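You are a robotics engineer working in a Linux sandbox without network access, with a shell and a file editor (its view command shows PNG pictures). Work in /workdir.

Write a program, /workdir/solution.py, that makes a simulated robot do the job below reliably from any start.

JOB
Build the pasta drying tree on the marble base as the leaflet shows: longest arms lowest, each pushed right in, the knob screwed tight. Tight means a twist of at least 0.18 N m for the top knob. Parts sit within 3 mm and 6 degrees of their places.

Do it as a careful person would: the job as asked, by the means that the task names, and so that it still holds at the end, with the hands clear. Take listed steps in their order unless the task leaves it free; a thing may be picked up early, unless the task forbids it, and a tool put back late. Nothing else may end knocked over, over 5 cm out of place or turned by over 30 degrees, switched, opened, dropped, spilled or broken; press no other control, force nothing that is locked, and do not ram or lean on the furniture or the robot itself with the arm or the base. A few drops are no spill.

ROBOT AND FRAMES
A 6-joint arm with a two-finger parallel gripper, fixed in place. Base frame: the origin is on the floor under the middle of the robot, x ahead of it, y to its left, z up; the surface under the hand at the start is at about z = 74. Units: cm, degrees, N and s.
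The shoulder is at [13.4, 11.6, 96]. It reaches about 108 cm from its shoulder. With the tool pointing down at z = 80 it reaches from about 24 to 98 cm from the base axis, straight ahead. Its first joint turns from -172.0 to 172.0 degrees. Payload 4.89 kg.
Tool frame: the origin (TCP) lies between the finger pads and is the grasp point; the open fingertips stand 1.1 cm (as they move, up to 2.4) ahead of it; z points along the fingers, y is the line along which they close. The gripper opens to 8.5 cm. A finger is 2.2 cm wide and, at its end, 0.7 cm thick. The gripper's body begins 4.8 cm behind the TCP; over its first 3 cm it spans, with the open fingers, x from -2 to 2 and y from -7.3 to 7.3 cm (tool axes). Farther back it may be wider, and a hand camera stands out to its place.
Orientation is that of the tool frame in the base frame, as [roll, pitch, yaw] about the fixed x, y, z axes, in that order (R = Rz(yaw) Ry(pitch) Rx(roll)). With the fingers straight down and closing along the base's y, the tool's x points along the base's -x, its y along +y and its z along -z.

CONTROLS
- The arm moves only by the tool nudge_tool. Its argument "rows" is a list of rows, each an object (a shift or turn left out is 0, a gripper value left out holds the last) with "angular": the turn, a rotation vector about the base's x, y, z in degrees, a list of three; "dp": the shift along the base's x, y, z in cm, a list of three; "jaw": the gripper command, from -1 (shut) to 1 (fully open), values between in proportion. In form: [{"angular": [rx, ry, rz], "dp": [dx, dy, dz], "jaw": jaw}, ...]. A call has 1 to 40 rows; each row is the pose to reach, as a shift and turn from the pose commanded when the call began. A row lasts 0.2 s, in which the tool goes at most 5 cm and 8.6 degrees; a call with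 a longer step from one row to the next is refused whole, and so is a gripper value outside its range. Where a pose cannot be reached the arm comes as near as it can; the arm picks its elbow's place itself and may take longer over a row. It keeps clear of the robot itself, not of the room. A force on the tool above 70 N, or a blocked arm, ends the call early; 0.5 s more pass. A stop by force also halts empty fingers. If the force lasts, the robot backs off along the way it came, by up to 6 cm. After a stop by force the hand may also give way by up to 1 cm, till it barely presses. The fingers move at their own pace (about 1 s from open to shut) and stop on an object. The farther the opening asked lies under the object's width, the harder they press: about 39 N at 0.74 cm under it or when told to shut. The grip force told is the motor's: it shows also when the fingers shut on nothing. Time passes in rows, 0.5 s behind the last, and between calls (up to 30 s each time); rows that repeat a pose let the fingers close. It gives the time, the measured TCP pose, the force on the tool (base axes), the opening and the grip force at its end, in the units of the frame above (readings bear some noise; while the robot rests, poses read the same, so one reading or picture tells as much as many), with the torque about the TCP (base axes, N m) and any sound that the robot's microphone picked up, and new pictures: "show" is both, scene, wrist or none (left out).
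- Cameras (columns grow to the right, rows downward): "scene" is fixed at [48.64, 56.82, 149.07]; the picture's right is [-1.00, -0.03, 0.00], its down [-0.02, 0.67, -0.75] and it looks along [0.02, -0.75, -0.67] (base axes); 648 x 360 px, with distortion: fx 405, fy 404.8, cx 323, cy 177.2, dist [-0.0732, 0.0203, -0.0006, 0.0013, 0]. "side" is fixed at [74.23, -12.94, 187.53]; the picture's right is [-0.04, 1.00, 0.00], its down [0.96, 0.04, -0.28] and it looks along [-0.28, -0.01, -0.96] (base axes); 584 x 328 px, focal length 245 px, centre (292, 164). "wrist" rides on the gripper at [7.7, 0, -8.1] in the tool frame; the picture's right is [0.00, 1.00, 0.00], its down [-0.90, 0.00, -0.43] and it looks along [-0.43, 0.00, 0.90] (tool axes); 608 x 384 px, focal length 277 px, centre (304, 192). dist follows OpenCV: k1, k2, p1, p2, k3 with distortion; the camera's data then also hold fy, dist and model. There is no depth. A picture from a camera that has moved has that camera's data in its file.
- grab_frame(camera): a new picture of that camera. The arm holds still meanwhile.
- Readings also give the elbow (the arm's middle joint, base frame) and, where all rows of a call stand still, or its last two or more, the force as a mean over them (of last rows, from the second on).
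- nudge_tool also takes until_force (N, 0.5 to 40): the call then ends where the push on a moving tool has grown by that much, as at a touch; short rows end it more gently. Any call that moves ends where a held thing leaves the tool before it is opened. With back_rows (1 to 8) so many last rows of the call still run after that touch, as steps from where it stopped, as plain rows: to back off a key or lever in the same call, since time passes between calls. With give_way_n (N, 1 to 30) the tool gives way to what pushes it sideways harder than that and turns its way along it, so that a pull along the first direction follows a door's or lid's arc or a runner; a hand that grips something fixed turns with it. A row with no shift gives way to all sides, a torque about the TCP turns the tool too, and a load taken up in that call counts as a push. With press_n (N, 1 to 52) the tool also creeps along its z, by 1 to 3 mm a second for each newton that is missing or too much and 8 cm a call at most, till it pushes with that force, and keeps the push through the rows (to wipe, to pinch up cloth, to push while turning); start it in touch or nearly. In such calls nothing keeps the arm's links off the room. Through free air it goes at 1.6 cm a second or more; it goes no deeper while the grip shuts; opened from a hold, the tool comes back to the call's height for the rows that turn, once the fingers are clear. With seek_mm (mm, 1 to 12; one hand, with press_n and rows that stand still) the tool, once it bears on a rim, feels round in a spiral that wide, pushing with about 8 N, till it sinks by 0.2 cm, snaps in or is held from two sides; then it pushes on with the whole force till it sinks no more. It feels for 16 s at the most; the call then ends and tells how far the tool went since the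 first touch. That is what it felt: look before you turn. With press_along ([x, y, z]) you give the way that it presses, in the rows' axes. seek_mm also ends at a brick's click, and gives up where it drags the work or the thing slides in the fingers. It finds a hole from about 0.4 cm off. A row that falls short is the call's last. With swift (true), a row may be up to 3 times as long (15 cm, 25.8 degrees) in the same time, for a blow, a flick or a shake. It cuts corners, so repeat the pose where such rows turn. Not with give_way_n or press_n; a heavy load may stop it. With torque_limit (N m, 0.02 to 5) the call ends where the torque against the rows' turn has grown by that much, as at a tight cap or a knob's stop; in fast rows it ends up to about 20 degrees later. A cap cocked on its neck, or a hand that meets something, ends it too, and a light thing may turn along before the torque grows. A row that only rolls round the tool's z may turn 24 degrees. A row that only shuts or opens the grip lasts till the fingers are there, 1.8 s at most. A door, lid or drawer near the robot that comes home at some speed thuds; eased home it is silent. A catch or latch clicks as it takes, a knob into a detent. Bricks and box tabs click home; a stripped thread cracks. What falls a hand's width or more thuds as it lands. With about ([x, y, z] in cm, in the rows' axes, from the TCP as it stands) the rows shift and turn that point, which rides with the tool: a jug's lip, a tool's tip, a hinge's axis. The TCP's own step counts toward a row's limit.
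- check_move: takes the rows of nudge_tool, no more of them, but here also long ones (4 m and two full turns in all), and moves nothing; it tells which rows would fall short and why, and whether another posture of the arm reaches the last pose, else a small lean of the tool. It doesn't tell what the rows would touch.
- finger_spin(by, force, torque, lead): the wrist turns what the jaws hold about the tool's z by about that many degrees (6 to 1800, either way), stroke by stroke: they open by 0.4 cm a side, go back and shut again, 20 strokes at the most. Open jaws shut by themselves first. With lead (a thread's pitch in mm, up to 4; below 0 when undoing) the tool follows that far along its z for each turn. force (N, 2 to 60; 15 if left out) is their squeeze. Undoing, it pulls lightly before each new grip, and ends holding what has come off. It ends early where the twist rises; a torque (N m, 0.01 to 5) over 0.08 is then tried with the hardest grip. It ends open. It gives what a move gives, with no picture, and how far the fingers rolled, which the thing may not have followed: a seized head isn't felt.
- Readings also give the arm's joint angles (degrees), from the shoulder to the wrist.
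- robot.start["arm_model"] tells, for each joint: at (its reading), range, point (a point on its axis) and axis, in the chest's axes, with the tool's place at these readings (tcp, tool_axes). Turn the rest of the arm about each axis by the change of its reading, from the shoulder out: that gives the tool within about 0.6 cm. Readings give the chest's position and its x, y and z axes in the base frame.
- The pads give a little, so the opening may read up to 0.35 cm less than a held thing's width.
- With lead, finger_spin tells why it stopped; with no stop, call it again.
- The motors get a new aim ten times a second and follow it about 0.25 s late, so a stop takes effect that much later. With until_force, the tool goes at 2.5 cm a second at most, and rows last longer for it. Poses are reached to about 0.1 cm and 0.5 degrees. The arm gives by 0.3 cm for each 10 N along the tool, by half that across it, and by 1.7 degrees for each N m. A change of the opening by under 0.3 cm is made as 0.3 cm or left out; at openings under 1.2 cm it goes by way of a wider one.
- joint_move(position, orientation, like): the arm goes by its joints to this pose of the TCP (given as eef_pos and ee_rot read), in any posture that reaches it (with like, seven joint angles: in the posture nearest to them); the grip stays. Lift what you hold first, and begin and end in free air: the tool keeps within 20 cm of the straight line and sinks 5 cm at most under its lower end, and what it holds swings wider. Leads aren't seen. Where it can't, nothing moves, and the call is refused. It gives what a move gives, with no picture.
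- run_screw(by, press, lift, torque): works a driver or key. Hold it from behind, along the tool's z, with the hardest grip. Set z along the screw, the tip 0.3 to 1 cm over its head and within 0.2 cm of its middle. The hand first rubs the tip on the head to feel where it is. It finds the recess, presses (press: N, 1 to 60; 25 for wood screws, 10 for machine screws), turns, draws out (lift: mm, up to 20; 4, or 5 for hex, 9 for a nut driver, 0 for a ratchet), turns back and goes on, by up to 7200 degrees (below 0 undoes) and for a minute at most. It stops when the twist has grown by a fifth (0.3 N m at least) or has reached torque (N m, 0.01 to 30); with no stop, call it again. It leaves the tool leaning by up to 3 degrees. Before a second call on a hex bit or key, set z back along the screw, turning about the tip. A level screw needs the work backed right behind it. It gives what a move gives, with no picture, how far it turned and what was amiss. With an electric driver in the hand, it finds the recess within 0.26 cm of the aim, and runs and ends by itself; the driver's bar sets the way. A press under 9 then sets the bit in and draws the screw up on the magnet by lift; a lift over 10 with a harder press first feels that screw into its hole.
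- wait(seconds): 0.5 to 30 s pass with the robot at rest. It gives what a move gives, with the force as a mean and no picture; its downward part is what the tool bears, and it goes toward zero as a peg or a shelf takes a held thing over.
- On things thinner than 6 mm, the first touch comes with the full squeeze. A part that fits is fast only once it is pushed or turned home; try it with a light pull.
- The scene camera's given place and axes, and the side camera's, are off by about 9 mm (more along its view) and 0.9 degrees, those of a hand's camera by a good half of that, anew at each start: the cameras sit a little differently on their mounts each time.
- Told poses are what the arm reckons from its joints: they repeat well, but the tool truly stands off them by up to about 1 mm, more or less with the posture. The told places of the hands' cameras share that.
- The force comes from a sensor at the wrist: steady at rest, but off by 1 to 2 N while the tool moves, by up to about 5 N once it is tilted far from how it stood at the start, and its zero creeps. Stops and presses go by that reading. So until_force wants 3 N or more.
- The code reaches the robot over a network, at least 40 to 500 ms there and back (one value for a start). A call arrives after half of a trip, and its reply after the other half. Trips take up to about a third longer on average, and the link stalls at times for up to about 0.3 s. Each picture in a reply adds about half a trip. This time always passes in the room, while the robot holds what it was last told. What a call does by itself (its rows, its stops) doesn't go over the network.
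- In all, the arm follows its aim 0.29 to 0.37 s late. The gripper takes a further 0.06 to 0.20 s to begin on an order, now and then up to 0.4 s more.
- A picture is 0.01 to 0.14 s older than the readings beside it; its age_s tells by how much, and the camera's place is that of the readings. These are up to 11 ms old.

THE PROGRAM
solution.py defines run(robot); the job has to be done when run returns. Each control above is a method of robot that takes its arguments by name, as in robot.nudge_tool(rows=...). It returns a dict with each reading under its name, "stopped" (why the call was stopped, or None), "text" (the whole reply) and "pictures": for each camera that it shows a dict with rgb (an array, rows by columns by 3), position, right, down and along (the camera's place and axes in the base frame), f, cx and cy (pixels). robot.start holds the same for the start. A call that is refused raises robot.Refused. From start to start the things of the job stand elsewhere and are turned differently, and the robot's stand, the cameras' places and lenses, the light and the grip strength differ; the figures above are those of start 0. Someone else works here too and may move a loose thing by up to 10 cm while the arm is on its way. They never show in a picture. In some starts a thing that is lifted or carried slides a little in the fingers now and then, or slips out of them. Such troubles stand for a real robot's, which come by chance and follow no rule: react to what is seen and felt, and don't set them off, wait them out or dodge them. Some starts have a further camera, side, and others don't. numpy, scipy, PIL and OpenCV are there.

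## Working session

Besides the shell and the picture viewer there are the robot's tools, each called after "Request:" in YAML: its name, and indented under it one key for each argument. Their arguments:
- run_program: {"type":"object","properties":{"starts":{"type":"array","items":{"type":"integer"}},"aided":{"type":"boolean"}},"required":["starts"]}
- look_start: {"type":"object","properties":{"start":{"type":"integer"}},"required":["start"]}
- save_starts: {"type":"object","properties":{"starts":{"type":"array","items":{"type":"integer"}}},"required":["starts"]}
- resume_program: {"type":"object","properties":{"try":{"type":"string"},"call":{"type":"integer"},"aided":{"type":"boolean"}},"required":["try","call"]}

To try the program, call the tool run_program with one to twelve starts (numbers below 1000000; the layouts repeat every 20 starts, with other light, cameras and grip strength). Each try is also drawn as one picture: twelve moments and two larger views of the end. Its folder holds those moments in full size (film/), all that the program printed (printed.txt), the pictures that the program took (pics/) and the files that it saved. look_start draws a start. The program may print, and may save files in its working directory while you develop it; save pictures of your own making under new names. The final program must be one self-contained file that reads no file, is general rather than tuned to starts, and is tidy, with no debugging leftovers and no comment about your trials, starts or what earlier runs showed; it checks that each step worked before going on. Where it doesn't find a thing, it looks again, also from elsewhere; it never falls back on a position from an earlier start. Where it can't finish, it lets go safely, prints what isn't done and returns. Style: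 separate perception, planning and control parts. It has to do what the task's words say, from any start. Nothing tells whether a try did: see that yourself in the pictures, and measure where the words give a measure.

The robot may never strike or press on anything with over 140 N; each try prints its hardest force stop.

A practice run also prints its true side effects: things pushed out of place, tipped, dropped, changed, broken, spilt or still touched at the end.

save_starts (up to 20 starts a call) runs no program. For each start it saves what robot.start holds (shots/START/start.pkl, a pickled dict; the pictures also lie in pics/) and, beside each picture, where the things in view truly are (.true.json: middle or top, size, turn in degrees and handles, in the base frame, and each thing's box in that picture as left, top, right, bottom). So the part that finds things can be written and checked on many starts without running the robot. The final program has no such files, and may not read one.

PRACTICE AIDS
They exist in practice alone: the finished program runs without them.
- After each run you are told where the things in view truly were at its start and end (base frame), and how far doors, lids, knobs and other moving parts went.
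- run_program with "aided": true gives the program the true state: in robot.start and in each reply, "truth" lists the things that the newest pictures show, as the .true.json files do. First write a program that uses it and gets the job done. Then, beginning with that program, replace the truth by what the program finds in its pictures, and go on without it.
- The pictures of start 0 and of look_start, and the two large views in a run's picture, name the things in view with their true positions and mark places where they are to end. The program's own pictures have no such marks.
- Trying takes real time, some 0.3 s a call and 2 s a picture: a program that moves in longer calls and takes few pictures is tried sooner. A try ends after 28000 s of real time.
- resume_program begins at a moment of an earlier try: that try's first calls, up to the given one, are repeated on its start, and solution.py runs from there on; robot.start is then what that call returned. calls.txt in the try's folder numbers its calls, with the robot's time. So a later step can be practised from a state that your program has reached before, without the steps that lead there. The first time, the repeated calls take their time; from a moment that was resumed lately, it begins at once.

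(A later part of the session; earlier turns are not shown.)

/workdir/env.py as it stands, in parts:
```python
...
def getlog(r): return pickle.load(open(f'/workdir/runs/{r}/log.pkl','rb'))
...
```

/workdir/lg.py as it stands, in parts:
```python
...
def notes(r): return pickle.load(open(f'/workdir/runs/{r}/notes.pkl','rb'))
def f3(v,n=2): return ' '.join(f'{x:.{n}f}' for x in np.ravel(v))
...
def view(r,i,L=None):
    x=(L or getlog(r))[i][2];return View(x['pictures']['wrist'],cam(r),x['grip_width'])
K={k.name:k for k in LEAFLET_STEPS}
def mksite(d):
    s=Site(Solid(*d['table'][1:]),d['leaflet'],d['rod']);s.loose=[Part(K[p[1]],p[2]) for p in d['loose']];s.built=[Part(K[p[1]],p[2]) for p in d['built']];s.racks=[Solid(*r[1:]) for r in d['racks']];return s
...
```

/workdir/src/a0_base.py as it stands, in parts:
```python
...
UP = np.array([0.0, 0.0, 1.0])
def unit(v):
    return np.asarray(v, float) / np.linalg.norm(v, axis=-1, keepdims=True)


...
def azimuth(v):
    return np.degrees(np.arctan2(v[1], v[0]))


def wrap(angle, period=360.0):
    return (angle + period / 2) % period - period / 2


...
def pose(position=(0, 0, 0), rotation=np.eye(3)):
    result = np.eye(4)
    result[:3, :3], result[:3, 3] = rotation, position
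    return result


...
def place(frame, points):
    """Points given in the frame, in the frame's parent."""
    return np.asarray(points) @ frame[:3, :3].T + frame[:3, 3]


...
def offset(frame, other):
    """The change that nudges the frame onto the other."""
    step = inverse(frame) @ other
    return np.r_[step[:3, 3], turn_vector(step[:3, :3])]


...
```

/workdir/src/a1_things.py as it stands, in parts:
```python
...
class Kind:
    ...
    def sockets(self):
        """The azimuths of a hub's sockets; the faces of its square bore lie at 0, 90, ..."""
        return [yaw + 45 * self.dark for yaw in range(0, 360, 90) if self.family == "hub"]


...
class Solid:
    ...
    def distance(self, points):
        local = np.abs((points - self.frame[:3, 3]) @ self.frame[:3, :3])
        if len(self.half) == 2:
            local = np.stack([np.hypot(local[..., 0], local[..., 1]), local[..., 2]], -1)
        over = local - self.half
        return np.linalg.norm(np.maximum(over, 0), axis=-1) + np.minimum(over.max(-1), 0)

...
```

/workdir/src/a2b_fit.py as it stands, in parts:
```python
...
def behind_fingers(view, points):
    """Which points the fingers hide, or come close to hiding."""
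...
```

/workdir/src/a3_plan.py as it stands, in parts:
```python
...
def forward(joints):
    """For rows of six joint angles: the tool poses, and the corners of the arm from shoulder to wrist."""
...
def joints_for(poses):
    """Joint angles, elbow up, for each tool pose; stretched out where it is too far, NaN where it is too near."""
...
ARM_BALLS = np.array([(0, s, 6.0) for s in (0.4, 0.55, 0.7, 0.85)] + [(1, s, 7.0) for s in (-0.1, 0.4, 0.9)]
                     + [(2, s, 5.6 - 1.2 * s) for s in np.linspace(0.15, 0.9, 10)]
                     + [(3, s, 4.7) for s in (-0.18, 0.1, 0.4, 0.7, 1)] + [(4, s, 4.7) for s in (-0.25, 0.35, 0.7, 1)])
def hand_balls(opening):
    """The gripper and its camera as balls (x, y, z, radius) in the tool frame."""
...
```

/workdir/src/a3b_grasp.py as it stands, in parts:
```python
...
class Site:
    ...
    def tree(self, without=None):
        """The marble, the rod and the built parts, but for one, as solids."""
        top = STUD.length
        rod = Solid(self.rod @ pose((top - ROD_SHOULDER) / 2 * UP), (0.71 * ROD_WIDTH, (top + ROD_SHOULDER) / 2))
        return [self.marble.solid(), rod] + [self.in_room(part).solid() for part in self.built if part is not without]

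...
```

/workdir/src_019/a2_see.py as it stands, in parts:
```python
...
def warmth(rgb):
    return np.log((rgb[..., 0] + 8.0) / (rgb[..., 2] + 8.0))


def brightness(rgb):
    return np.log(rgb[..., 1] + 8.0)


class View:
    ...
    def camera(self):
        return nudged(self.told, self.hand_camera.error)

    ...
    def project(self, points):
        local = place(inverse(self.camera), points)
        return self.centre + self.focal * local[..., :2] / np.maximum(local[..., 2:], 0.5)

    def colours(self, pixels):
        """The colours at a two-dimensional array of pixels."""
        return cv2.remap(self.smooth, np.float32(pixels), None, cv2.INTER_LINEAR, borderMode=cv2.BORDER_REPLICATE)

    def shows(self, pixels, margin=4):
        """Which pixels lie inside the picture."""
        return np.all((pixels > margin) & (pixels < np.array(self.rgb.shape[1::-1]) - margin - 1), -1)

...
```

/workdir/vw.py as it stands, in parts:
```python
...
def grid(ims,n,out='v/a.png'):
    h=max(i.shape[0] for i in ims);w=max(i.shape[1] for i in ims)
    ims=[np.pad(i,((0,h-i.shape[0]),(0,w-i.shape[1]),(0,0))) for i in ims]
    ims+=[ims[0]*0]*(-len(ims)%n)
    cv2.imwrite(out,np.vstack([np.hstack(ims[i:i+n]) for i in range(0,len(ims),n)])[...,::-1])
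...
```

View /workdir/v/a.png

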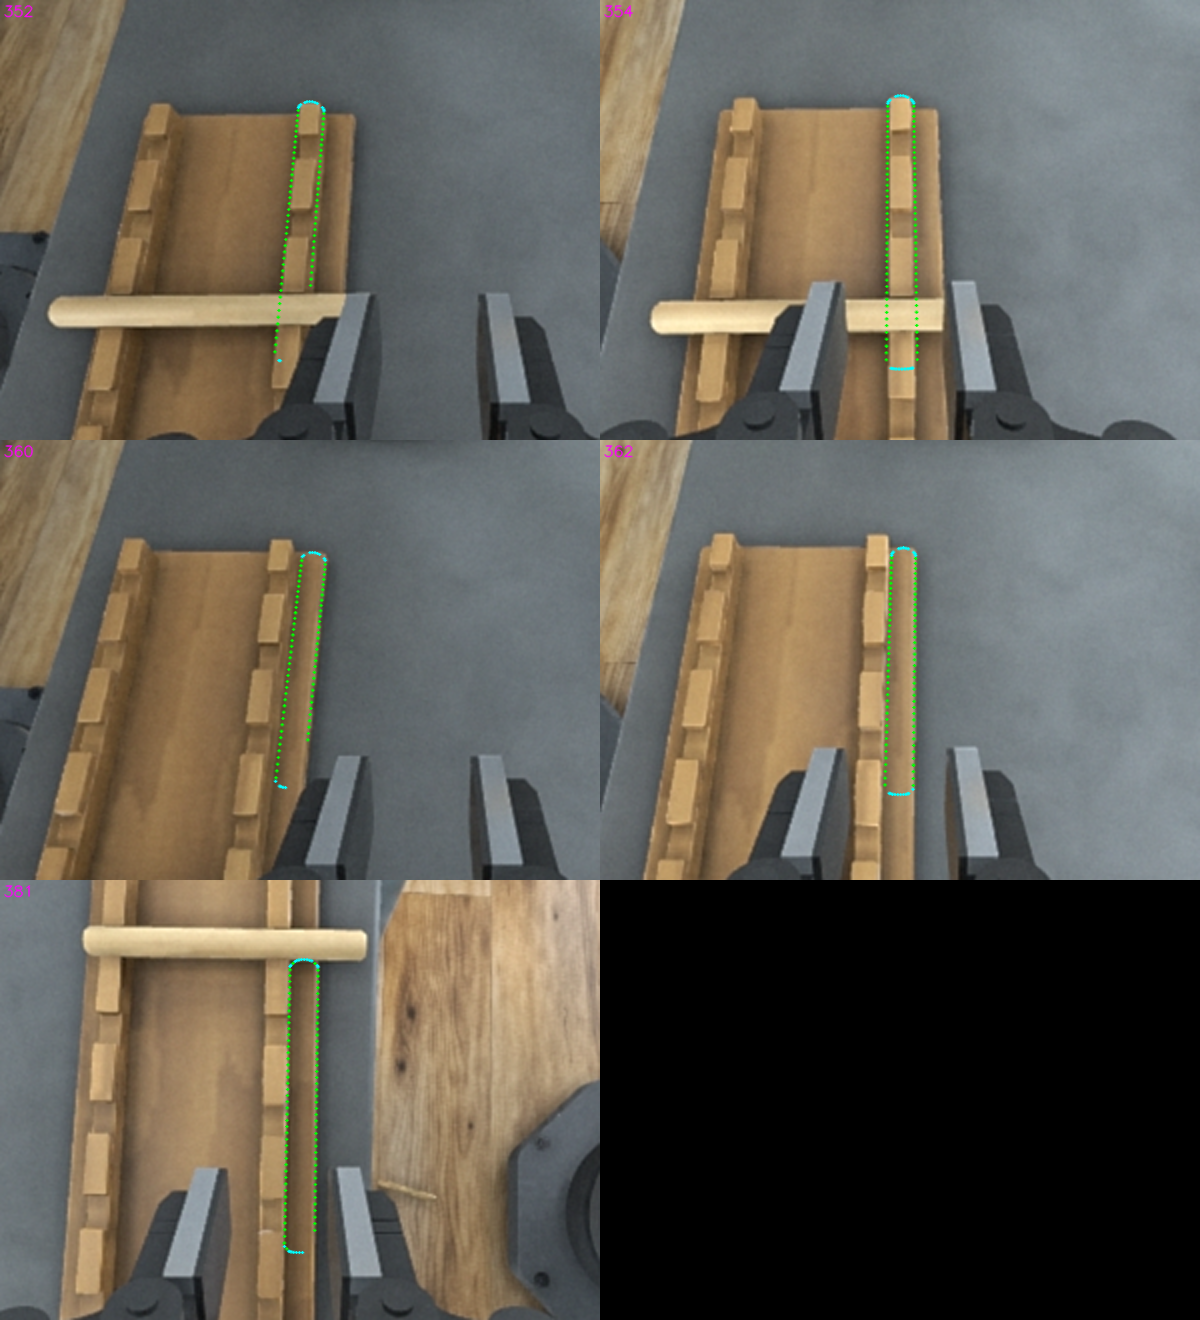

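```bash
cd /workdir; cat > t9.py <<'E'
from lg import *
r='023_start205';L=getlog(r);N=notes(r)
for c,nm,a,res in N:
    if nm=='find_parts' and c<420:
        print(c)
        for p in res:
            if 'short arm' in p[1]: print('   ',p[1],f3(p[2][:3,3]),f3(p[2][:3,2]))
ims=[L[i][2]['pictures']['wrist']['rgb'] for i in range(277,311) if L[i][2].get('pictures')]
print(len(ims));grid([cv2.resize(i,None,fx=.66,fy=.66,interpolation=cv2.INTER_AREA) for i in ims],4)
E
python t9.py
```

```text
32
    short arm 35.74 -53.90 76.09 0.74 -0.67 -0.00
    short arm 40.07 -49.17 76.09 0.74 -0.67 0.00
    short arm 99.38 -9.27 76.10 -0.28 0.96 0.00
    short arm 87.10 -12.91 76.10 -0.28 0.96 -0.00
293
    short arm 35.70 -53.88 76.09 0.74 -0.68 -0.00
    short arm 40.04 -49.17 76.09 0.74 -0.68 0.00
    short arm 99.28 -9.28 76.09 -0.28 0.96 -0.00
310
    short arm 35.71 -53.88 76.09 0.74 -0.68 -0.00
    short arm 40.04 -49.16 76.09 0.74 -0.68 0.00
    short arm 99.28 -9.28 76.10 -0.28 0.96 -0.00
    short arm 44.54 -48.73 75.89 0.68 0.73 0.04
379
    short arm 99.27 -9.26 76.09 -0.29 0.96 -0.00
    short arm 34.88 -51.39 76.09 0.73 -0.68 0.00
    short arm 87.00 -12.90 76.09 -0.28 0.96 0.00
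    short arm 37.12 -45.93 76.09 0.67 0.74 -0.00
402
    short arm 34.79 -51.37 76.09 0.74 -0.68 0.00
    short arm 99.28 -9.28 76.09 -0.28 0.96 -0.00
    short arm 86.99 -12.96 76.09 -0.28 0.96 -0.00
419
    short arm 34.81 -51.39 76.09 0.74 -0.68 0.00
    short arm 99.28 -9.28 76.10 -0.28 0.96 -0.00
    short arm 39.64 -42.06 74.50 0.68 0.73 0.00
    short arm 87.00 -12.95 76.10 -0.28 0.96 -0.00
16
```

View /workdir/v/a.png

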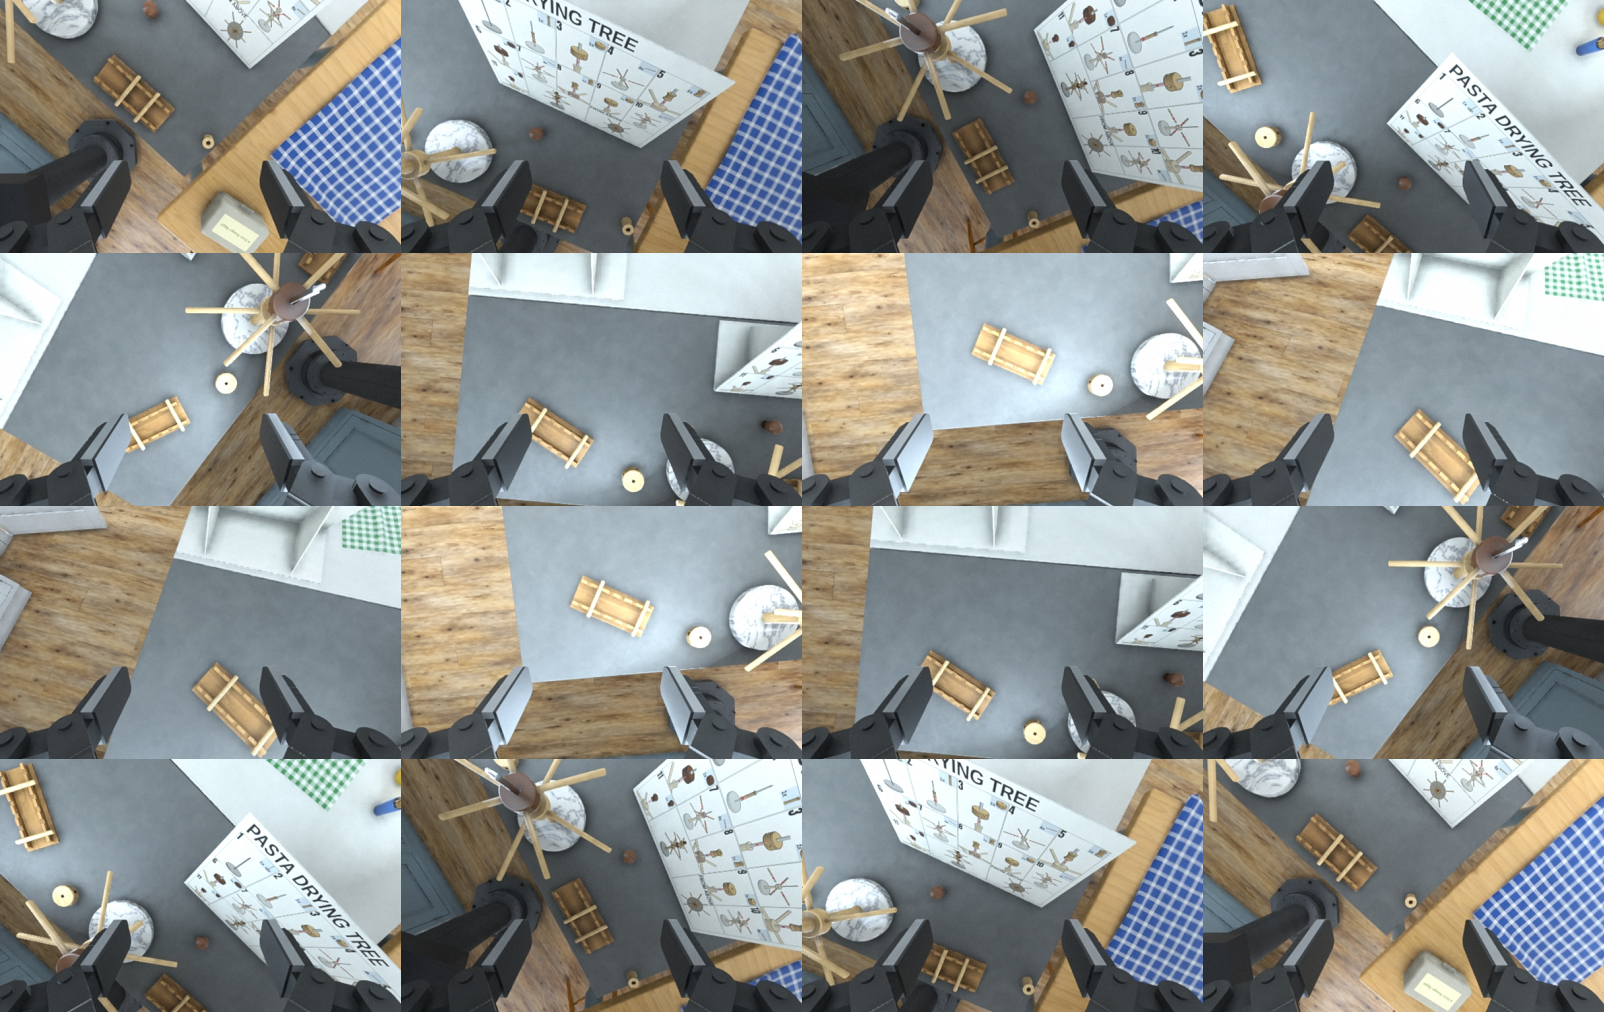

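```bash
cd /workdir; python lc.py 023_start200 023_start201 023_start203 023_start204 023_start206 023_start207 023_start208 023_start209 | python -c "
import sys,re
for l in sys.stdin:
    l=l.rstrip()
    m=re.fullmatch(r'\d+ \d+s step \w+ arm H\(\S+ \S+ (\S+),(\S+)\) F\((\S+) (\S+) (\S+),(\S+)\|(\S+) (\S+)\) P(\S+) S(\S+)',l)
    if m:
        v=[float(x) for x in m.groups()]
        if abs(v[0])<.1 and abs(v[1])<.3 and abs(v[5])<3 and v[6]>=.5 and v[7]>.6 and -.2<v[8]<.08 and v[9]<.15: continue
    m=re.fullmatch(r'\d+ \d+s step \w+ (?:sleeve|hub) H\((\S+) (\S+) (\S+),(\S+)\) F\((\S+) (\S+) (\S+),(\S+)\|(\S+) (\S+)\)',l)
    if m:
        v=[float(x) for x in m.groups()]
        if max(map(abs,v[:3]))<.2 and abs(v[3])<1 and abs(v[7])<3 and v[8]>=.5: continue
    print(l[:330])
"
```

```text
== 023_start200
0 0s explore  19/19
32 67s step long sleeve H(-0.03 -0.01 -0.01,0.2) UNFELT F(0.00 -0.06 0.02,-0.0|1.0 1.0)
107 256s step long arm H(0.00 0.01 0.04,0.0) F(0.15 0.02 -0.03,-0.4|0.8 0.9) P0.07 S0.19
143 325s step short sleeve H(0.13 0.03 -0.05,0.1) F(0.01 0.02 0.04,-0.0|0.4 0.9)
163 372s step dark hub H(0.04 0.00 -0.03,0.0) SEEK UNFELT F(0.01 -0.01 -0.02,0.0|0.7 nan)
293 652s step short arm H(0.00 0.01 0.05,0.0) F(0.03 -0.00 -0.05,-0.2|0.8 0.9) x x P-0.12 S0.01
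353 768s step short arm H(0.00 0.01 0.04,0.0) F(0.05 0.04 -0.08,-0.4|0.8 1.0) x x P-0.08 S-0.02
377 812s step knob H(0.04 -0.01 0.11,-0.2) spin[1020 ] spin[900 ] spin[252 the twist at the wrist rose to the torque asked for]
395 1015s inspect  S0.03 S-0.02 S0.20 S-0.02 S0.05 S0.03 S0.08 S0.03 S0.01 S0.05 S0.04 S-0.03
end 406 calls 1042s
== 023_start201
0 0s explore  19/19
238 538s step medium arm H(0.00 0.01 -0.06,-0.0) F(0.00 0.00 0.00,0.0|nan nan) P-0.09 S0.10
368 800s step knob H(0.10 0.01 0.17,-0.2) SEEK spin[1010 ] spin[900 ] spin[254 the twist at the wrist rose to the torque asked for]
387 1012s inspect  S0.01 S0.11 S0.14 S-0.04 S0.06 S0.11 S0.02 S0.07 S0.05 S0.05 S0.04 S0.03
end 398 calls 1040s
== 023_start203
0 0s explore  19/19
53 166s step pale hub H(-0.01 0.03 -0.09,-0.0) SEEK F(0.03 -0.00 -0.03,-0.2|0.9 0.8)
93 288s step long arm L(0.0 -0.0 -0.0|1.0 0.7 nan) H(-0.00 -0.03 0.01,0.0) F(0.02 0.02 0.00,0.0|0.9 0.7) P-0.06 S-0.03
284 764s step pale hub H(-0.02 -0.00 -0.22,-0.2) SEEK F(-0.01 -0.01 -0.05,-0.0|0.8 0.8)
323 858s step short arm H(0.00 -0.00 0.07,0.0) F(-0.01 -0.02 -0.10,0.8|0.7 0.8) x x P-0.06 S0.01
384 1002s step knob H(0.04 0.03 -0.01,-0.2) spin[1050 ] spin[900 ] spin[226 the twist at the wrist rose to the torque asked for]
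402 1208s inspect  S-0.03 S-0.01 S0.06 S0.10 S0.00 S0.10 S0.05 S0.12 S-0.00 S0.01 S0.11 S-0.00
end 413 calls 1240s
== 023_start204
0 0s explore  19/19
38 118s put_down  H(0.02 0.01 -0.19,-0.0)
176 457s step dark hub H(0.01 -0.01 -0.14,-0.2) SEEK F(0.02 0.05 0.02,0.4|0.6 1.0)
379 953s step knob H(0.04 -0.01 0.05,-0.1) spin[990 ] spin[900 ] spin[281 the twist at the wrist rose to the torque asked for]
397 1154s inspect  S0.07 S0.07 S0.06 S-0.02 S0.18 S0.02 S0.04 S0.00 S0.08 S-0.07 S0.05 S-0.02
end 408 calls 1186s
== 023_start206
0 0s explore  19/19
38 112s put_down  H(0.02 0.03 -0.23,0.0)
45 130s step long sleeve H(0.10 0.00 -0.04,0.0) SEEK F(-0.00 -0.02 -0.02,-0.0|0.9 0.9)
157 402s step short sleeve H(0.08 0.01 -0.11,0.1) F(-0.03 -0.00 -0.03,-0.0|0.3 0.9)
249 617s step medium arm H(0.00 -0.00 0.06,-0.0) F(-0.04 -0.03 -0.02,-0.8|0.4 1.0) P-0.10 S0.01
380 920s step knob H(-0.07 -0.01 -0.02,-0.2) spin[1180 ] spin[900 ] spin[106 the twist at the wrist rose to the torque asked for]
398 1116s inspect  S-0.09 S0.07 S0.06 S-0.04 S0.03 S0.09 S0.03 S0.01 S0.08 S0.05 S-0.06 S0.01
end 409 calls 1149s
== 023_start207
0 0s explore  19/19
145 353s step short sleeve H(0.11 0.00 -0.08,-0.0) F(-0.00 -0.03 0.01,-0.0|0.4 0.9)
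365 820s step knob H(0.04 -0.03 0.07,-0.3) spin[1030 ] spin[900 ] spin[253 the twist at the wrist rose to the torque asked for]
383 1025s inspect  S-0.00 S-0.01 S0.17 S0.05 S0.09 S0.04 S0.03 S0.01 S0.03 S0.01 S-0.00 S-0.01
end 394 calls 1054s
== 023_start208
0 0s explore  19/19
38 110s put_down  H(-0.01 -0.01 0.02,0.0)
51 143s put_down  H(-0.02 -0.00 -0.06,-0.1)
395 956s step knob H(-0.05 -0.02 -0.05,-0.2) spin[1100 ] spin[900 ] spin[181 the twist at the wrist rose to the torque asked for]
413 1162s inspect  S0.00 S0.10 S0.03 S0.03 S0.06 S0.06 S0.17 S-0.05 S0.10 S0.11 S-0.08 S-0.03
end 424 calls 1193s
== 023_start209
0 0s explore  19/19
39 116s put_down  H(0.02 -0.04 -0.13,0.0)
46 135s step long sleeve H(-0.11 -0.03 -0.23,-1.4) F(0.00 0.06 -0.02,0.0|1.0 0.9)
290 702s step pale hub H(-0.03 -0.28 -0.12,-0.1) SEEK UNFELT F(0.02 -0.03 -0.13,0.4|0.9 1.0)
383 917s step knob H(0.02 -0.02 0.04,-0.1) spin[990 ] spin[900 ] spin[279 the twist at the wrist rose to the torque asked for]
401 1121s inspect  S-0.07 S0.13 S0.05 S-0.01 S0.01 S0.01 S0.06 S0.09 S0.02 S0.02 S0.09 S0.04
end 412 calls 1153s
```

```bash
cd /workdir; (python lg.py 023_start200 44 51; echo; python lg.py 023_start200 173 183; echo;  python lg.py 023_start202 88 100; echo; python lg.py 023_start209 298 310) | cut -c1-170
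```

```text
44 119s 7r[6.4 -3.3 10.2]  @ 56.70 -22.92 109.85 F -2.7 0.6 2.2 w2.21 
45 120s 1r[0.0 -0.0 -1.0]  @ 56.72 -22.90 108.88 F -2.5 1.0 2.3 w2.21 
46 127s 33r[0.0 -0.0 -3.2] until_force=4 @ 56.76 -22.92 105.69 F -2.6 -0.4 2.6 w2.21 
47 135s 40r[-0.0 0.0 -19.9] until_force=9 @ 56.72 -23.05 88.32 F -0.2 -2.9 2.2 w2.21 stopped in row 37: the force on the tool changed by as much as was ask
48 137s 40r[0.0 0.0 -4.0] until_force=4 @ 56.72 -23.07 88.14 F -0.3 -2.2 0.5 w2.21 stopped in row 5: the force on the tool changed by as much as was aske
    <slide_down False
49 138s 1r[0.0 0.0 0.0]  @ 56.70 -22.95 88.21 F -2.4 0.9 2.5 w5.02 
50 140s 6r[-2.7 4.9 4.2]  @ 53.91 -18.03 92.30 F -2.3 0.3 2.5 w5.02 
51 142s 3r[-0.0 0.0 -5.4]  @ 53.99 -18.01 86.89 F -2.8 0.9 2.3 w5.02 

173 394s look @ 52.18 -17.84 99.69 F -2.6 0.1 2.9 w5.54 
    fit_held dark hub 0.04 0.00 -0.03 -0.03 0.02 -0.23
    fit_rod -0.05 0.06 0.00 0.00 0.00 0.00
174 396s 6r[4.8 -5.2 6.4]  @ 57.01 -23.08 106.10 F -2.9 0.1 2.2 w5.54 
175 397s 1r[0.0 0.0 -1.0]  @ 57.01 -23.10 105.17 F -2.3 0.3 2.2 w5.54 
176 402s 33r[0.0 0.0 -3.2] until_force=4 @ 57.09 -23.13 103.40 F -2.2 -0.2 2.3 w5.54 stopped in row 21: the force on the tool changed by as much as was ask
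177 415s 2r[0.0 0.0 0.0] press_n=8 seek_mm=2 @ 57.07 -23.11 97.14 F -1.3 -3.3 4.4 w5.54 
178 416s 4r[0.0 0.0 -1.6] until_force=9 @ 57.04 -23.13 95.51 F -0.7 -3.6 5.3 w5.54 
179 418s 11r[0.0 0.0 -1.0] until_force=4 @ 57.07 -23.12 95.36 F -2.1 -1.1 4.8 w5.54 stopped in row 5: the force on the tool changed by as much as was aske
    <slide_down False
180 419s 1r[0.0 0.0 0.0]  @ 57.02 -23.01 95.39 F -2.9 -0.2 2.9 w7.66 
181 421s 6r[-0.8 4.9 4.9]  @ 56.21 -18.16 100.38 F -2.5 -0.3 2.9 w7.66 
182 423s 2r[0.1 -0.0 -0.4]  @ 56.37 -18.23 99.89 F -2.6 -0.1 3.5 w7.66 
183 424s look @ 56.37 -18.23 99.90 F -2.6 -0.2 3.6 w7.66 
    fit_on_rod 0.01 -0.01 -0.02 0.00 0.00 0.00 | nan 0.74 nan
    >step medium arm
    plan_part tilt 45 roll 0 cost 0.8

88 221s look @ 73.72 -23.24 99.70 F -0.8 1.5 0.0 w5.57 
89 222s 3r[-7.6 -2.7 0.0]  @ 66.10 -25.88 99.68 F -0.5 1.6 -0.2 w5.57 
90 223s look @ 66.12 -25.86 99.67 F -0.7 1.5 -0.1 w5.57 
    fit_held pale hub 0.07 0.01 -0.07 0.03 0.02 0.40
    fit_rod 0.01 0.03 0.00 0.00 0.00 0.00
91 225s 6r[5.8 -4.2 6.4]  @ 71.96 -30.14 106.15 F -0.9 1.1 0.1 w5.57 
92 226s 1r[0.0 0.0 -1.0]  @ 71.94 -30.11 105.19 F -0.5 0.9 0.2 w5.57 
93 232s 33r[0.0 0.0 -3.2] until_force=4 @ 71.87 -30.12 102.91 F 0.4 0.6 1.3 w5.57 stopped in row 26: the force on the tool changed by as much as was ask
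94 236s 2r[0.0 0.0 0.0] press_n=8 seek_mm=2 @ 71.87 -30.10 101.30 F -0.1 0.1 1.6 w5.57 stopped in row 2: it sank and bears again, or is held from two sides; 
95 237s 24r[0.0 0.0 -11.7] until_force=9 @ 71.87 -30.10 101.27 F -0.2 0.9 1.1 w5.57 stopped in row 3: the force on the tool changed by as much as was aske
96 239s 40r[0.0 0.0 -4.0] until_force=4 @ 71.87 -30.10 101.26 F -0.3 0.9 1.5 w5.57 stopped in row 4: the force on the tool changed by as much as was aske
    <slide_down False
97 240s 1r[0.0 0.0 0.0]  @ 71.87 -30.10 101.26 F -0.9 0.9 0.8 w7.56 
98 242s 6r[-1.8 5.4 4.1]  @ 70.11 -24.72 105.42 F -0.4 0.4 0.5 w7.56 
99 243s 4r[-0.0 -0.2 -12.3]  @ 70.07 -24.93 93.13 F -1.1 0.6 0.7 w7.56 
100 244s look @ 70.07 -24.93 93.14 F -1.1 0.6 0.6 w7.56 
    fit_on_rod 0.02 -0.02 -0.03 -0.00 -0.00 -4.58 | nan 0.89 1.00
    >step long arm
    plan_part tilt 33 roll 0 cost 3.5

298 723s look @ 54.65 -33.15 102.17 F 1.7 1.0 2.1 w5.56 
299 725s 3r[-3.0 -7.4 0.0]  @ 51.56 -40.61 102.26 F 2.2 0.7 2.3 w5.56 
300 726s look @ 51.57 -40.59 102.26 F 2.2 0.5 2.2 w5.56 
    fit_held pale hub -0.03 -0.28 -0.12 0.20 -0.10 -1.91
    fit_rod 0.05 -0.10 0.00 0.00 0.00 0.00
301 729s 5r[7.4 1.2 3.8]  @ 59.00 -39.34 106.02 F 1.9 0.2 2.0 w5.56 
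302 730s 1r[-0.0 0.0 -1.0]  @ 58.99 -39.37 105.03 F 2.5 0.8 2.2 w5.56 
303 736s 33r[0.0 0.0 -3.2] until_force=4 @ 59.08 -39.37 102.78 F 2.7 0.5 1.8 w5.56 stopped in row 25: the force on the tool changed by as much as was ask
304 743s 2r[0.0 0.0 0.0] press_n=8 seek_mm=2 @ 59.21 -39.44 101.52 F 2.8 1.0 3.6 w5.56 stopped in row 2: it sank and bears again, or is held from two sides; 
305 744s 12r[0.0 0.0 -1.1] until_force=4 @ 59.21 -39.44 101.50 F 2.5 0.8 3.3 w5.56 stopped in row 4: the force on the tool changed by as much as was aske
    <slide_down False
306 746s 1r[0.0 0.0 0.0]  @ 59.20 -39.44 101.49 F 2.0 0.8 2.9 w7.64 
307 748s 6r[-5.5 2.2 3.7]  @ 53.60 -37.24 105.13 F 2.3 0.7 2.3 w7.64 
308 750s 2r[-0.6 0.4 -1.0]  @ 53.09 -36.86 104.19 F 2.2 1.0 3.2 w7.64 
309 751s look @ 53.09 -36.86 104.18 F 2.1 1.3 3.2 w7.64 
    fit_on_rod 0.02 -0.03 -0.13 -0.01 0.00 0.42 | nan 0.89 1.00
    >step short arm
    plan_part tilt 33 roll 0 cost 1.5
310 754s 9r[-23.7 -13.0 -19.6]  @ 29.37 -49.93 84.59 F 1.1 1.2 2.2 w2.27 
```

```bash
cd /workdir; python - <<'E'
from lg import *
for r,rng in (('023_start202',range(92,98)),('023_start200',range(45,50)),('023_start200',range(175,181)),('023_start209',range(302,307))):
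    L=getlog(r);N=notes(r);last=None
    if r.endswith('202'):
      for i,(n,k,x) in enumerate(L):
        t=[(t['centre'],t['yaw'] if 'yaw' in t else t['turn']) for t in x.get('truth',[]) if 'marble' in t['name']]
        if t and t!=last: print(i,t);last=t
    s=[x for x in N if x[1]=='>thread' and x[0]<=rng[0]][-1];print(r,'rod',f3(s[3]['site']['rod'][:3,3]),azimuth(s[3]['site']['rod'][:3,0]))
    for i in rng:
        x=L[i][2];print(i,x['eef_pos'],x['ee_rot'],x['force'],x['torque'],x['stopped'], [l for l in x['text'].split('\n') if 'sound' in l or 'first touch' in l and l not in (x['stopped'] or '')])
E
```

```text
0 [([71.6, -30.3, 88.0], -135.0)]
56 [([71.4, -31.7, 88.6], -135.0)]
57 [([71.1, -32.1, 88.8], -135.0)]
58 [([71.1, -32.3, 88.8], -135.0)]
59 [([71.0, -32.3, 88.9], -135.0)]
60 [([72.1, -30.9, 88.0], -140.0)]
197 [([72.1, -31.2, 88.1], -140.0)]
198 [([72.1, -31.3, 88.2], -140.0)]
199 [([72.1, -31.1, 88.1], -140.0)]
200 [([72.1, -30.9, 88.0], -140.0)]
023_start202 rod 72.14 -30.87 100.70 -0.5
92 [71.94, -30.11, 105.19] [179.9, -53.0, -71.0] [-0.5, 0.9, 0.2] [-0.03, 0.0, 0.01] None []
93 [71.87, -30.12, 102.91] [179.9, -52.9, -71.0] [0.4, 0.6, 1.3] [0.13, 0.14, -0.11] stopped in row 26: the force on the tool changed by as much as was asked; the commanded pose now lies on the row's line, as far along as the tool got []
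94 [71.87, -30.1, 101.3] [-179.5, -53.8, -72.1] [-0.1, 0.1, 1.6] [0.13, 0.0, 0.04] stopped in row 2: it sank and bears again, or is held from two sides; the commanded pose is now the measured one ['the tool went since the first touch: [0.0, 0.01, -1.45]']
95 [71.87, -30.1, 101.27] [-179.5, -53.7, -72.1] [-0.2, 0.9, 1.1] [0.07, 0.0, -0.02] stopped in row 3: the force on the tool changed by as much as was asked; the commanded pose now lies on the row's line, as far along as the tool got []
96 [71.87, -30.1, 101.26] [-179.5, -53.7, -72.1] [-0.3, 0.9, 1.5] [0.08, 0.01, -0.01] stopped in row 4: the force on the tool changed by as much as was asked; the commanded pose now lies on the row's line, as far along as the tool got []
97 [71.87, -30.1, 101.26] [-179.5, -53.7, -72.1] [-0.9, 0.9, 0.8] [0.0, -0.02, 0.04] None []
023_start200 rod 57.21 -23.74 100.70 -1.0
45 [56.72, -22.9, 108.88] [179.9, -53.1, -60.8] [-2.5, 1.0, 2.3] [0.2, -0.06, 0.16] None []
46 [56.76, -22.92, 105.69] [179.9, -53.1, -60.8] [-2.6, -0.4, 2.6] [0.32, -0.08, 0.26] None []
47 [56.72, -23.05, 88.32] [180.0, -53.0, -60.9] [-0.2, -2.9, 2.2] [0.38, -0.12, 0.21] stopped in row 37: the force on the tool changed by as much as was asked; the commanded pose now lies on the row's line, as far along as the tool got []
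48 [56.72, -23.07, 88.14] [179.9, -53.0, -60.8] [-0.3, -2.2, 0.5] [0.26, -0.08, 0.18] stopped in row 5: the force on the tool changed by as much as was asked; the commanded pose now lies on the row's line, as far along as the tool got []
49 [56.7, -22.95, 88.21] [179.9, -53.0, -60.8] [-2.4, 0.9, 2.5] [0.21, -0.07, 0.15] None []
023_start200 rod 57.24 -23.78 100.70 -1.0
175 [57.01, -23.1, 105.17] [-180.0, -44.9, -80.4] [-2.3, 0.3, 2.2] [0.25, -0.19, 0.19] None []
176 [57.09, -23.13, 103.4] [179.9, -44.8, -80.4] [-2.2, -0.2, 2.3] [0.28, -0.2, 0.2] stopped in row 21: the force on the tool changed by as much as was asked; the commanded pose now lies on the row's line, as far along as the tool got []
177 [57.07, -23.11, 97.14] [180.0, -45.0, -80.5] [-1.3, -3.3, 4.4] [0.26, -0.25, 0.23] None []
178 [57.04, -23.13, 95.51] [-179.9, -45.0, -80.5] [-0.7, -3.6, 5.3] [0.34, -0.24, 0.23] None []
179 [57.07, -23.12, 95.36] [179.9, -44.8, -80.4] [-2.1, -1.1, 4.8] [0.42, -0.21, 0.22] stopped in row 5: the force on the tool changed by as much as was asked; the commanded pose now lies on the row's line, as far along as the tool got []
180 [57.02, -23.01, 95.39] [179.9, -44.8, -80.4] [-2.9, -0.2, 2.9] [0.33, -0.24, 0.25] None []
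023_start209 rod 59.51 -39.49 100.70 -12.000000000000002
302 [58.99, -39.37, 105.03] [-179.7, -59.8, -20.5] [2.5, 0.8, 2.2] [0.08, 0.38, -0.26] None []
303 [59.08, -39.37, 102.78] [-179.7, -59.8, -20.5] [2.7, 0.5, 1.8] [0.07, 0.31, -0.24] stopped in row 25: the force on the tool changed by as much as was asked; the commanded pose now lies on the row's line, as far along as the tool got []
304 [59.21, -39.44, 101.52] [179.8, -58.4, -21.2] [2.8, 1.0, 3.6] [0.1, 0.45, -0.27] stopped in row 2: it sank and bears again, or is held from two sides; the commanded pose is now the measured one ['the tool went since the first touch: [0.09, -0.04, -0.74]']
305 [59.21, -39.44, 101.5] [179.8, -58.4, -21.2] [2.5, 0.8, 3.3] [0.12, 0.49, -0.28] stopped in row 4: the force on the tool changed by as much as was asked; the commanded pose now lies on the row's line, as far along as the tool got []
306 [59.2, -39.44, 101.49] [179.8, -58.4, -21.2] [2.0, 0.8, 2.9] [0.11, 0.39, -0.25] None []
```

```bash
cd /workdir; cat > t10.py <<'E'
from lg import *
def moves(r):
    L=getlog(r);last=None;out=[]
    for i,(n,k,x) in enumerate(L):
        t=[(t['centre'],t['yaw'] if 'yaw' in t else t['turn']) for t in x.get('truth',[]) if 'marble' in t['name']]
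        if t and t!=last: out.append((i,t[0]));last=t
    return out
def near(r,calls):
    L=getlog(r);N=notes(r)
    for c in calls:
        x=L[c][2];s=mksite([n for n in N if n[1][0]=='>' and n[0]<=c and n[3]['site']][-1][3]['site'])
        T=pose(x['eef_pos'],Rotation.from_euler('xyz',x['ee_rot'],degrees=True).as_matrix());q=joints_for([T]);poses,corners=forward(q)
        link,share=ARM_BALLS[:,0].astype(int),ARM_BALLS[:,1:2];hb=hand_balls(x['grip_width'])
        P=np.r_[(corners[:,link]*(1-share)+corners[:,link+1]*share)[0],place(T,hb[:,:3])];R=np.r_[ARM_BALLS[:,2],hb[:,3]]
        D=np.array([so.distance(P)-R for so in s.tree()]);a,b=np.unravel_index(D.argmin(),D.shape)
        print(c,f3(q,0),'solid',a,'ball',b,ARM_BALLS[b] if b<len(link) else hb[b-len(link)],'at',f3(P[b],1),'gap %.2f'%D[a,b],'rod',f3(s.rod[:3,3],1))
if __name__=='__main__':
    for s in range(200,210): print(s,moves(f'023_start{s}'))
    near('023_start202',list(range(52,61))+list(range(194,201)))
E
python t10.py
```

```text
200 [(0, ([57.2, -23.8, 88.0], -136.0))]
201 [(0, ([65.1, -32.1, 88.0], 149.0))]
202 [(0, ([71.6, -30.3, 88.0], -135.0)), (56, ([71.4, -31.7, 88.6], -135.0)), (57, ([71.1, -32.1, 88.8], -135.0)), (58, ([71.1, -32.3, 88.8], -135.0)), (59, ([71.0, -32.3, 88.9], -135.0)), (60, ([72.1, -30.9, 88.0], -140.0)), (197, ([72.1, -31.2, 88.1], -140.0)), (198, ([72.1, -31.3, 88.2], -140.0)), (199, ([72.1, -31.1, 88.1], -140.0)), (200, ([72.1, -30.9, 88.0], -140.0))]
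203 [(0, ([56.2, -53.2, 88.0], 145.0))]
204 [(0, ([49.9, -26.9, 88.0], -123.0)), (190, ([49.8, -26.9, 88.0], -124.0))]
205 [(0, ([61.9, -34.2, 88.0], -146.0))]
206 [(0, ([49.3, -45.4, 88.0], -41.0))]
207 [(0, ([49.6, -38.1, 88.0], 33.0))]
208 [(0, ([49.8, -35.8, 88.0], -148.0))]
209 [(0, ([59.5, -39.4, 88.0], 124.0))]
52 -19 84 18 118 127 -116 solid 1 ball 14 [2.    0.733 4.72 ] at 72.4 -23.3 94.5 gap 1.70 rod 71.7 -30.2 100.7
53 -19 80 18 114 127 -116 solid 1 ball 14 [2.    0.733 4.72 ] at 72.3 -23.2 99.8 gap 1.71 rod 71.7 -30.2 100.7
54 -18 80 21 130 119 -139 solid 1 ball 14 [2.    0.733 4.72 ] at 72.8 -21.2 98.2 gap 3.83 rod 71.7 -30.2 100.7
55 -18 80 21 129 119 -139 solid 1 ball 14 [2.    0.733 4.72 ] at 72.8 -21.2 98.2 gap 3.83 rod 71.7 -30.2 100.7
56 -21 71 42 151 102 -165 solid 1 ball 16 [2.   0.9  4.52] at 73.7 -26.5 96.6 gap -0.84 rod 71.7 -30.2 100.7
57 -21 75 41 154 103 -165 solid 1 ball 16 [2.   0.9  4.52] at 73.8 -26.5 91.9 gap -0.83 rod 71.7 -30.2 100.7
58 -21 76 40 155 103 -165 solid 1 ball 16 [2.   0.9  4.52] at 73.9 -26.6 90.7 gap -0.82 rod 71.7 -30.2 100.7
59 -21 76 41 155 102 -165 solid 1 ball 16 [2.   0.9  4.52] at 73.8 -26.6 90.7 gap -0.87 rod 71.7 -30.2 100.7
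60 -20 65 56 159 103 -164 solid 1 ball 17 [ 3.   -0.18  4.7 ] at 72.9 -27.5 94.2 gap -2.30 rod 71.7 -30.2 100.7
194 -19 70 36 131 107 -147 solid 1 ball 17 [ 3.   -0.18  4.7 ] at 78.7 -27.6 99.6 gap 2.05 rod 72.1 -30.9 100.7
195 -19 70 36 131 107 -147 solid 1 ball 17 [ 3.   -0.18  4.7 ] at 78.7 -27.6 99.6 gap 2.05 rod 72.1 -30.9 100.7
196 -19 77 27 128 108 -145 solid 1 ball 15 [2.    0.817 4.62 ] at 74.3 -24.1 98.3 gap 2.01 rod 72.1 -30.9 100.7
197 -20 83 19 126 108 -146 solid 8 ball 15 [2.    0.817 4.62 ] at 75.1 -25.2 95.2 gap 1.08 rod 72.1 -30.9 100.7
198 -20 83 18 125 108 -146 solid 8 ball 15 [2.    0.817 4.62 ] at 75.2 -25.2 95.2 gap 1.06 rod 72.1 -30.9 100.7
199 -20 79 17 120 108 -146 solid 1 ball 15 [2.    0.817 4.62 ] at 75.1 -25.3 100.3 gap 1.17 rod 72.1 -30.9 100.7
200 -22 30 83 129 115 -125 solid 1 ball 48 [1.1   3.535 1.995 0.05 ] at 71.8 -26.4 98.5 gap 3.93 rod 72.1 -30.9 100.7
```

```bash
cd /workdir; python lg.py 023_start202 45 62 | cut -c1-150; python - <<'E'
from lg import *
import glob
for r in sorted(glob.glob('runs/023_*')):
    r=r[5:];print(r,[(a[0][0][:7],round(offset(a[0][1],res)[5],1)) for c,n,a,res in notes(r) if n=='fit_held' and 'arm' not in a[0][0] and abs(offset(a[0][1],res)[5])>1])
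E
```

```text
45 126s 11r[0.0 0.0 -1.3] until_force=4 @ 17.07 -62.60 76.52 F 1.4 -1.4 -1.0 w5.59 
46 127s 1r[0.0 0.0 0.0]  @ 17.07 -62.60 76.53 F 1.5 -1.3 -0.8 w7.56 
47 129s 6r[4.8 -2.1 4.7]  @ 21.85 -64.59 81.14 F 0.7 -1.3 -0.7 w7.56 
    plan_part tilt 33 roll 0 cost 4.4
    plan_part tilt 45 roll 0 cost 5.6
    plan_part tilt 22 roll 0 cost 7.0
    plan_part tilt 22 roll -30 cost 8.3
    plan_part tilt 53 roll 0 cost 5.1
    plan_part None
    plan_staging tilt 40 roll 0 cost 3.5
48 138s 31r[73.9 36.5 0.8]  @ 95.78 -28.27 81.97 F 0.0 0.6 1.2 w7.56 
49 139s look @ 95.77 -28.27 81.98 F 0.2 0.4 1.2 w7.56 
    fit_resting 0.02 -0.05 -0.01 -0.00 -0.00 0.01 | nan 0.79 1.00
50 140s 2r[0.1 -2.3 -2.7]  @ 95.81 -30.49 79.29 F -0.2 0.6 0.8 w7.56 
51 142s 8r[0.0 -2.2 -2.7] until_force=7 @ 95.87 -32.70 76.54 F -0.2 1.2 0.6 w7.56 
52 144s 1r[0.0 0.0 0.0]  @ 95.87 -32.70 76.56 F -0.3 1.1 1.1 w5.57 
53 146s 5r[0.0 0.0 6.0]  @ 95.89 -32.73 82.57 F -0.1 0.4 0.2 w5.57 
54 148s 4r[5.3 4.3 0.0]  @ 101.23 -28.39 82.57 F -0.8 0.3 0.5 w5.57 
55 148s look @ 101.22 -28.41 82.57 F -0.9 0.6 0.3 w5.57 
    fit_held dark hub 0.03 -0.01 -0.05 -0.04 0.02 -25.14
56 150s 5r[-0.2 -0.1 0.0]  @ 101.02 -28.40 82.77 F -1.4 0.4 0.0 w5.57 
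57 153s 10r[0.0 0.0 -4.8] until_force=7 @ 100.99 -28.42 77.94 F -0.4 -0.1 -0.2 w5.57 
58 156s 11r[0.0 0.0 -1.3] until_force=4 @ 101.05 -28.44 76.66 F -1.0 0.5 0.5 w5.57 
59 157s 1r[0.0 0.0 0.0]  @ 101.01 -28.46 76.64 F -0.6 0.6 1.0 w7.56 
60 159s 6r[-3.4 2.9 5.4]  @ 97.51 -25.67 81.88 F -1.0 0.9 -0.4 w7.56 
    plan_part tilt 45 roll 0 cost 1.7
    plan_part tilt 33 roll 0 cost 3.2
    plan_part tilt 33 roll 0 cost 4.9
    plan_part tilt 11 roll 0 cost 6.1
    plan_part tilt 53 roll 0 cost 5.2
    plan_part tilt 53 roll 0 cost 3.3
    plan_part tilt 33 roll 0 cost 1.8
    plan_part tilt 33 roll 0 cost 2.0
    plan_part tilt 33 roll 15 cost 2.4
    plan_part tilt 11 roll -15 cost 8.8
    plan_part tilt 0 roll 0 cost 0.8
    >step long sleeve
    plan_part tilt 60 roll 0 cost 0.8
61 165s 16r[-52.4 -7.5 1.7]  @ 45.13 -33.12 83.57 F -0.5 0.6 0.7 w4.97 
62 166s look @ 45.13 -33.12 83.56 F -0.3 0.4 0.8 w4.97 
    fit_resting 0.00 -0.00 -0.01 -0.00 -0.01 0.01 | nan 0.97 1.00
023_start200 [('pale hu', np.float64(-1.1))]
023_start201 []
023_start202 [('dark hu', np.float64(-25.1)), ('dark hu', np.float64(1.1))]
023_start203 [('pale hu', np.float64(-3.0))]
023_start204 [('dark hu', np.float64(1.2))]
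023_start205 [('pale hu', np.float64(1.3))]
023_start206 [('dark hu', np.float64(1.4)), ('pale hu', np.float64(-5.1))]
023_start207 []
023_start208 []
023_start209 [('pale hu', np.float64(-1.9))]
```

```bash
cd /workdir; cat > t11.py <<'E'
from lg import *
import glob
for r in sorted(glob.glob('runs/023_*')):
    r=r[5:];L=getlog(r);out=[]
    for c,n,a,res in notes(r):
        T=[t for t in L[c][2].get('truth',[]) if 'hub' in t['name']]
        if n=='fit_resting' and 'hub' in a[0][0][1]: P=res[1];tag=' | L';kind=K[a[0][0][1]];pre=None
        elif n=='fit_held' and 'hub' in a[0][0]: v=view(r,c,L);P=v.tool@res;tag=' H';kind=K[a[0][0]];pre=v.tool@a[0][1]
        else: continue
        if not T: continue
        t=min(T,key=lambda t:np.linalg.norm(t['centre']-P[:3,3]))
        e=lambda P:wrap(azimuth(P[:3,0])+kind.sockets[0]-t.get('yaw',t.get('turn')),90)
        out.append(f"{tag}{kind.name[0]} "+(f"{e(pre):.1f}>" if pre is not None else '')+f"{e(P):.1f}")
    print(r[-3:],''.join(out))
E
python t11.py
```

```text
200  | Lp -0.1 Hp 0.0>0.1 | Ld 0.1 Hd 1.1>0.8 | Lp 1.2 Hp 0.9>-0.2
201  | Lp 1.0 Hp 1.0>0.5 | Ld -0.9 Hd -1.0>-0.3 | Lp -1.0 Hp -0.1>-0.3
202  | Lp 0.4 Hp 0.1>-0.4 | Ld 1.0 Hd 27.8>2.6 | Lp -0.5 Hp -0.5>-0.1 | Ld 0.1 Hd -0.6>0.5 | Lp 0.3 Hp 0.5>1.0
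203  | Lp 0.2 Hp 0.1>-0.1 | Ld 4.8 | Ld -1.5 | Ld 0.0 Hd 0.2>0.1 | Lp 1.5 Hp 3.1>0.1
204  | Lp -0.9 Hp -1.1>-1.1 | Ld 0.6 Hd -0.8>0.4 | Lp 0.1 Hp -0.2>-0.4
205  | Lp 0.4 Hp 0.0>0.2 | Ld -0.5 Hd -0.1>-0.2 | Lp -1.6 Hp -1.0>0.4
206  | Lp -0.4 Hp -0.1>-0.6 | Ld -0.6 Hd -0.9>0.5 | Lp 4.6 Hp 5.1>-0.0
207  | Lp -0.5 Hp 0.3>0.4 | Ld -0.0 Hd 0.1>-0.4 | Lp -0.1 Hp -0.2>0.1
208  | Lp 0.1 Hp -0.0>0.1 | Ld -0.7 Hd 0.1>0.1 | Lp 0.1 Hp 0.1>0.4
209  | Lp -0.9 Hp -1.0>-0.4 | Ld 0.1 Hd 0.1>-0.2 | Lp -0.0 Hp -0.9>-2.8
```

```bash
cd /workdir; cat > t12.py <<'E'
from lg import *
import glob
def stats(kind,P,V):
    W=[];B=[];C=[]
    for v in V:
        pts=place(P,np.linspace(-.45,.45,30)[:,None]*kind.length*UP);ok=v.shows(v.project(pts))&~behind_fingers(v,pts)
        if ok.sum()<8: continue
        side=unit(np.cross(P[:3,2],v.camera[:3,3]-P[:3,3]))
        rgb=v.colours(v.project(pts[ok]+np.array([0,-.85,.85])[:,None,None]*side))
        w=warmth(rgb[0])-v.hand_camera.cast;b=brightness(rgb)
        W.append(np.median(w));B.append(np.percentile(np.abs(np.diff(b[0])),80));C.append(np.median(b[0]-b[1:].max(0)))
    return np.median(W),np.median(B),np.median(C)
rows=[]
for r in sorted(glob.glob('runs/023_*')):
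    r=r[5:];L=getlog(r);out=[]
    for c,n,a,res in notes(r):
        if n=='fit_resting' and 'arm' in a[0][0][1]:
            V=[view(r,x[1],L) for x in a[0][1]];s=stats(K[a[0][0][1]],res[1],V);w=next((x[2]['grip_width'] for x in L[c:c+5] if x[1].get('rows',[{}])[0].get('jaw')==-1),np.nan)
            out.append((*s,*res[2][:2],w))
            if r.endswith('205') and c>350: print('   ',c,f3(out[-1]),f3(res[1][:3,3],1))
    out=np.array(out)
    if r.endswith('205'): out=out[:8]
    print(r[-3:],'min',f3(np.nanmin(out,0)),'max',f3(np.nanmax(out,0)))
E
python t12.py
```

```text
200 min 0.03 0.00 0.30 0.92 1.00 0.96 max 0.44 0.02 0.92 1.00 1.00 0.99
201 min 0.22 0.01 0.54 0.98 1.00 0.97 max 0.46 0.03 0.99 1.00 1.00 1.01
202 min 0.09 0.00 0.44 0.97 1.00 0.96 max 0.44 0.02 0.82 1.00 1.00 1.01
203 min 0.24 0.01 0.45 0.93 0.68 0.95 max 0.43 0.02 0.92 1.00 1.00 1.01
204 min 0.32 0.01 0.44 0.97 0.92 0.95 max 0.47 0.02 0.83 1.00 1.00 1.00
    354 0.65 0.18 0.29 0.66 0.62 0.68 44.6 -48.8 75.8
    362 0.63 0.02 -0.06 0.60 0.47 nan 45.5 -47.7 74.5
    381 0.60 0.03 -0.45 0.97 0.65 nan 36.8 -45.4 76.1
    424 0.44 0.02 0.75 1.00 1.00 0.96 34.8 -51.4 76.1
    443 0.11 0.00 0.17 0.69 1.00 0.99 87.0 -13.0 76.1
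    461 0.10 0.01 0.42 0.95 1.00 0.99 99.3 -9.3 76.1
    480 0.64 0.03 -0.36 0.80 0.68 nan 39.7 -42.1 74.5
    505 0.64 0.03 -0.37 0.80 0.68 nan 39.6 -42.0 74.5
    597 0.59 0.03 -0.25 0.97 0.68 nan 32.2 -49.8 74.5
    622 0.57 0.02 -0.26 1.00 0.44 nan 39.3 -41.8 74.5
    661 0.60 0.02 -0.18 0.99 0.46 nan 32.1 -49.7 74.5
    683 0.65 0.03 -0.34 0.80 0.71 nan 39.4 -41.8 74.5
205 min 0.10 0.00 0.33 0.86 0.92 0.96 max 0.49 0.02 0.89 1.00 1.00 0.99
206 min 0.17 0.01 0.46 0.98 1.00 0.95 max 0.48 0.03 0.92 1.00 1.00 1.01
207 min 0.16 0.01 0.44 0.97 1.00 1.01 max 0.47 0.03 0.88 1.00 1.00 1.01
208 min 0.12 0.00 0.38 0.94 0.97 0.96 max 0.46 0.03 0.88 1.00 1.00 1.00
209 min 0.07 0.00 0.47 0.97 1.00 0.96 max 0.44 0.02 0.81 1.00 1.00 1.00
```

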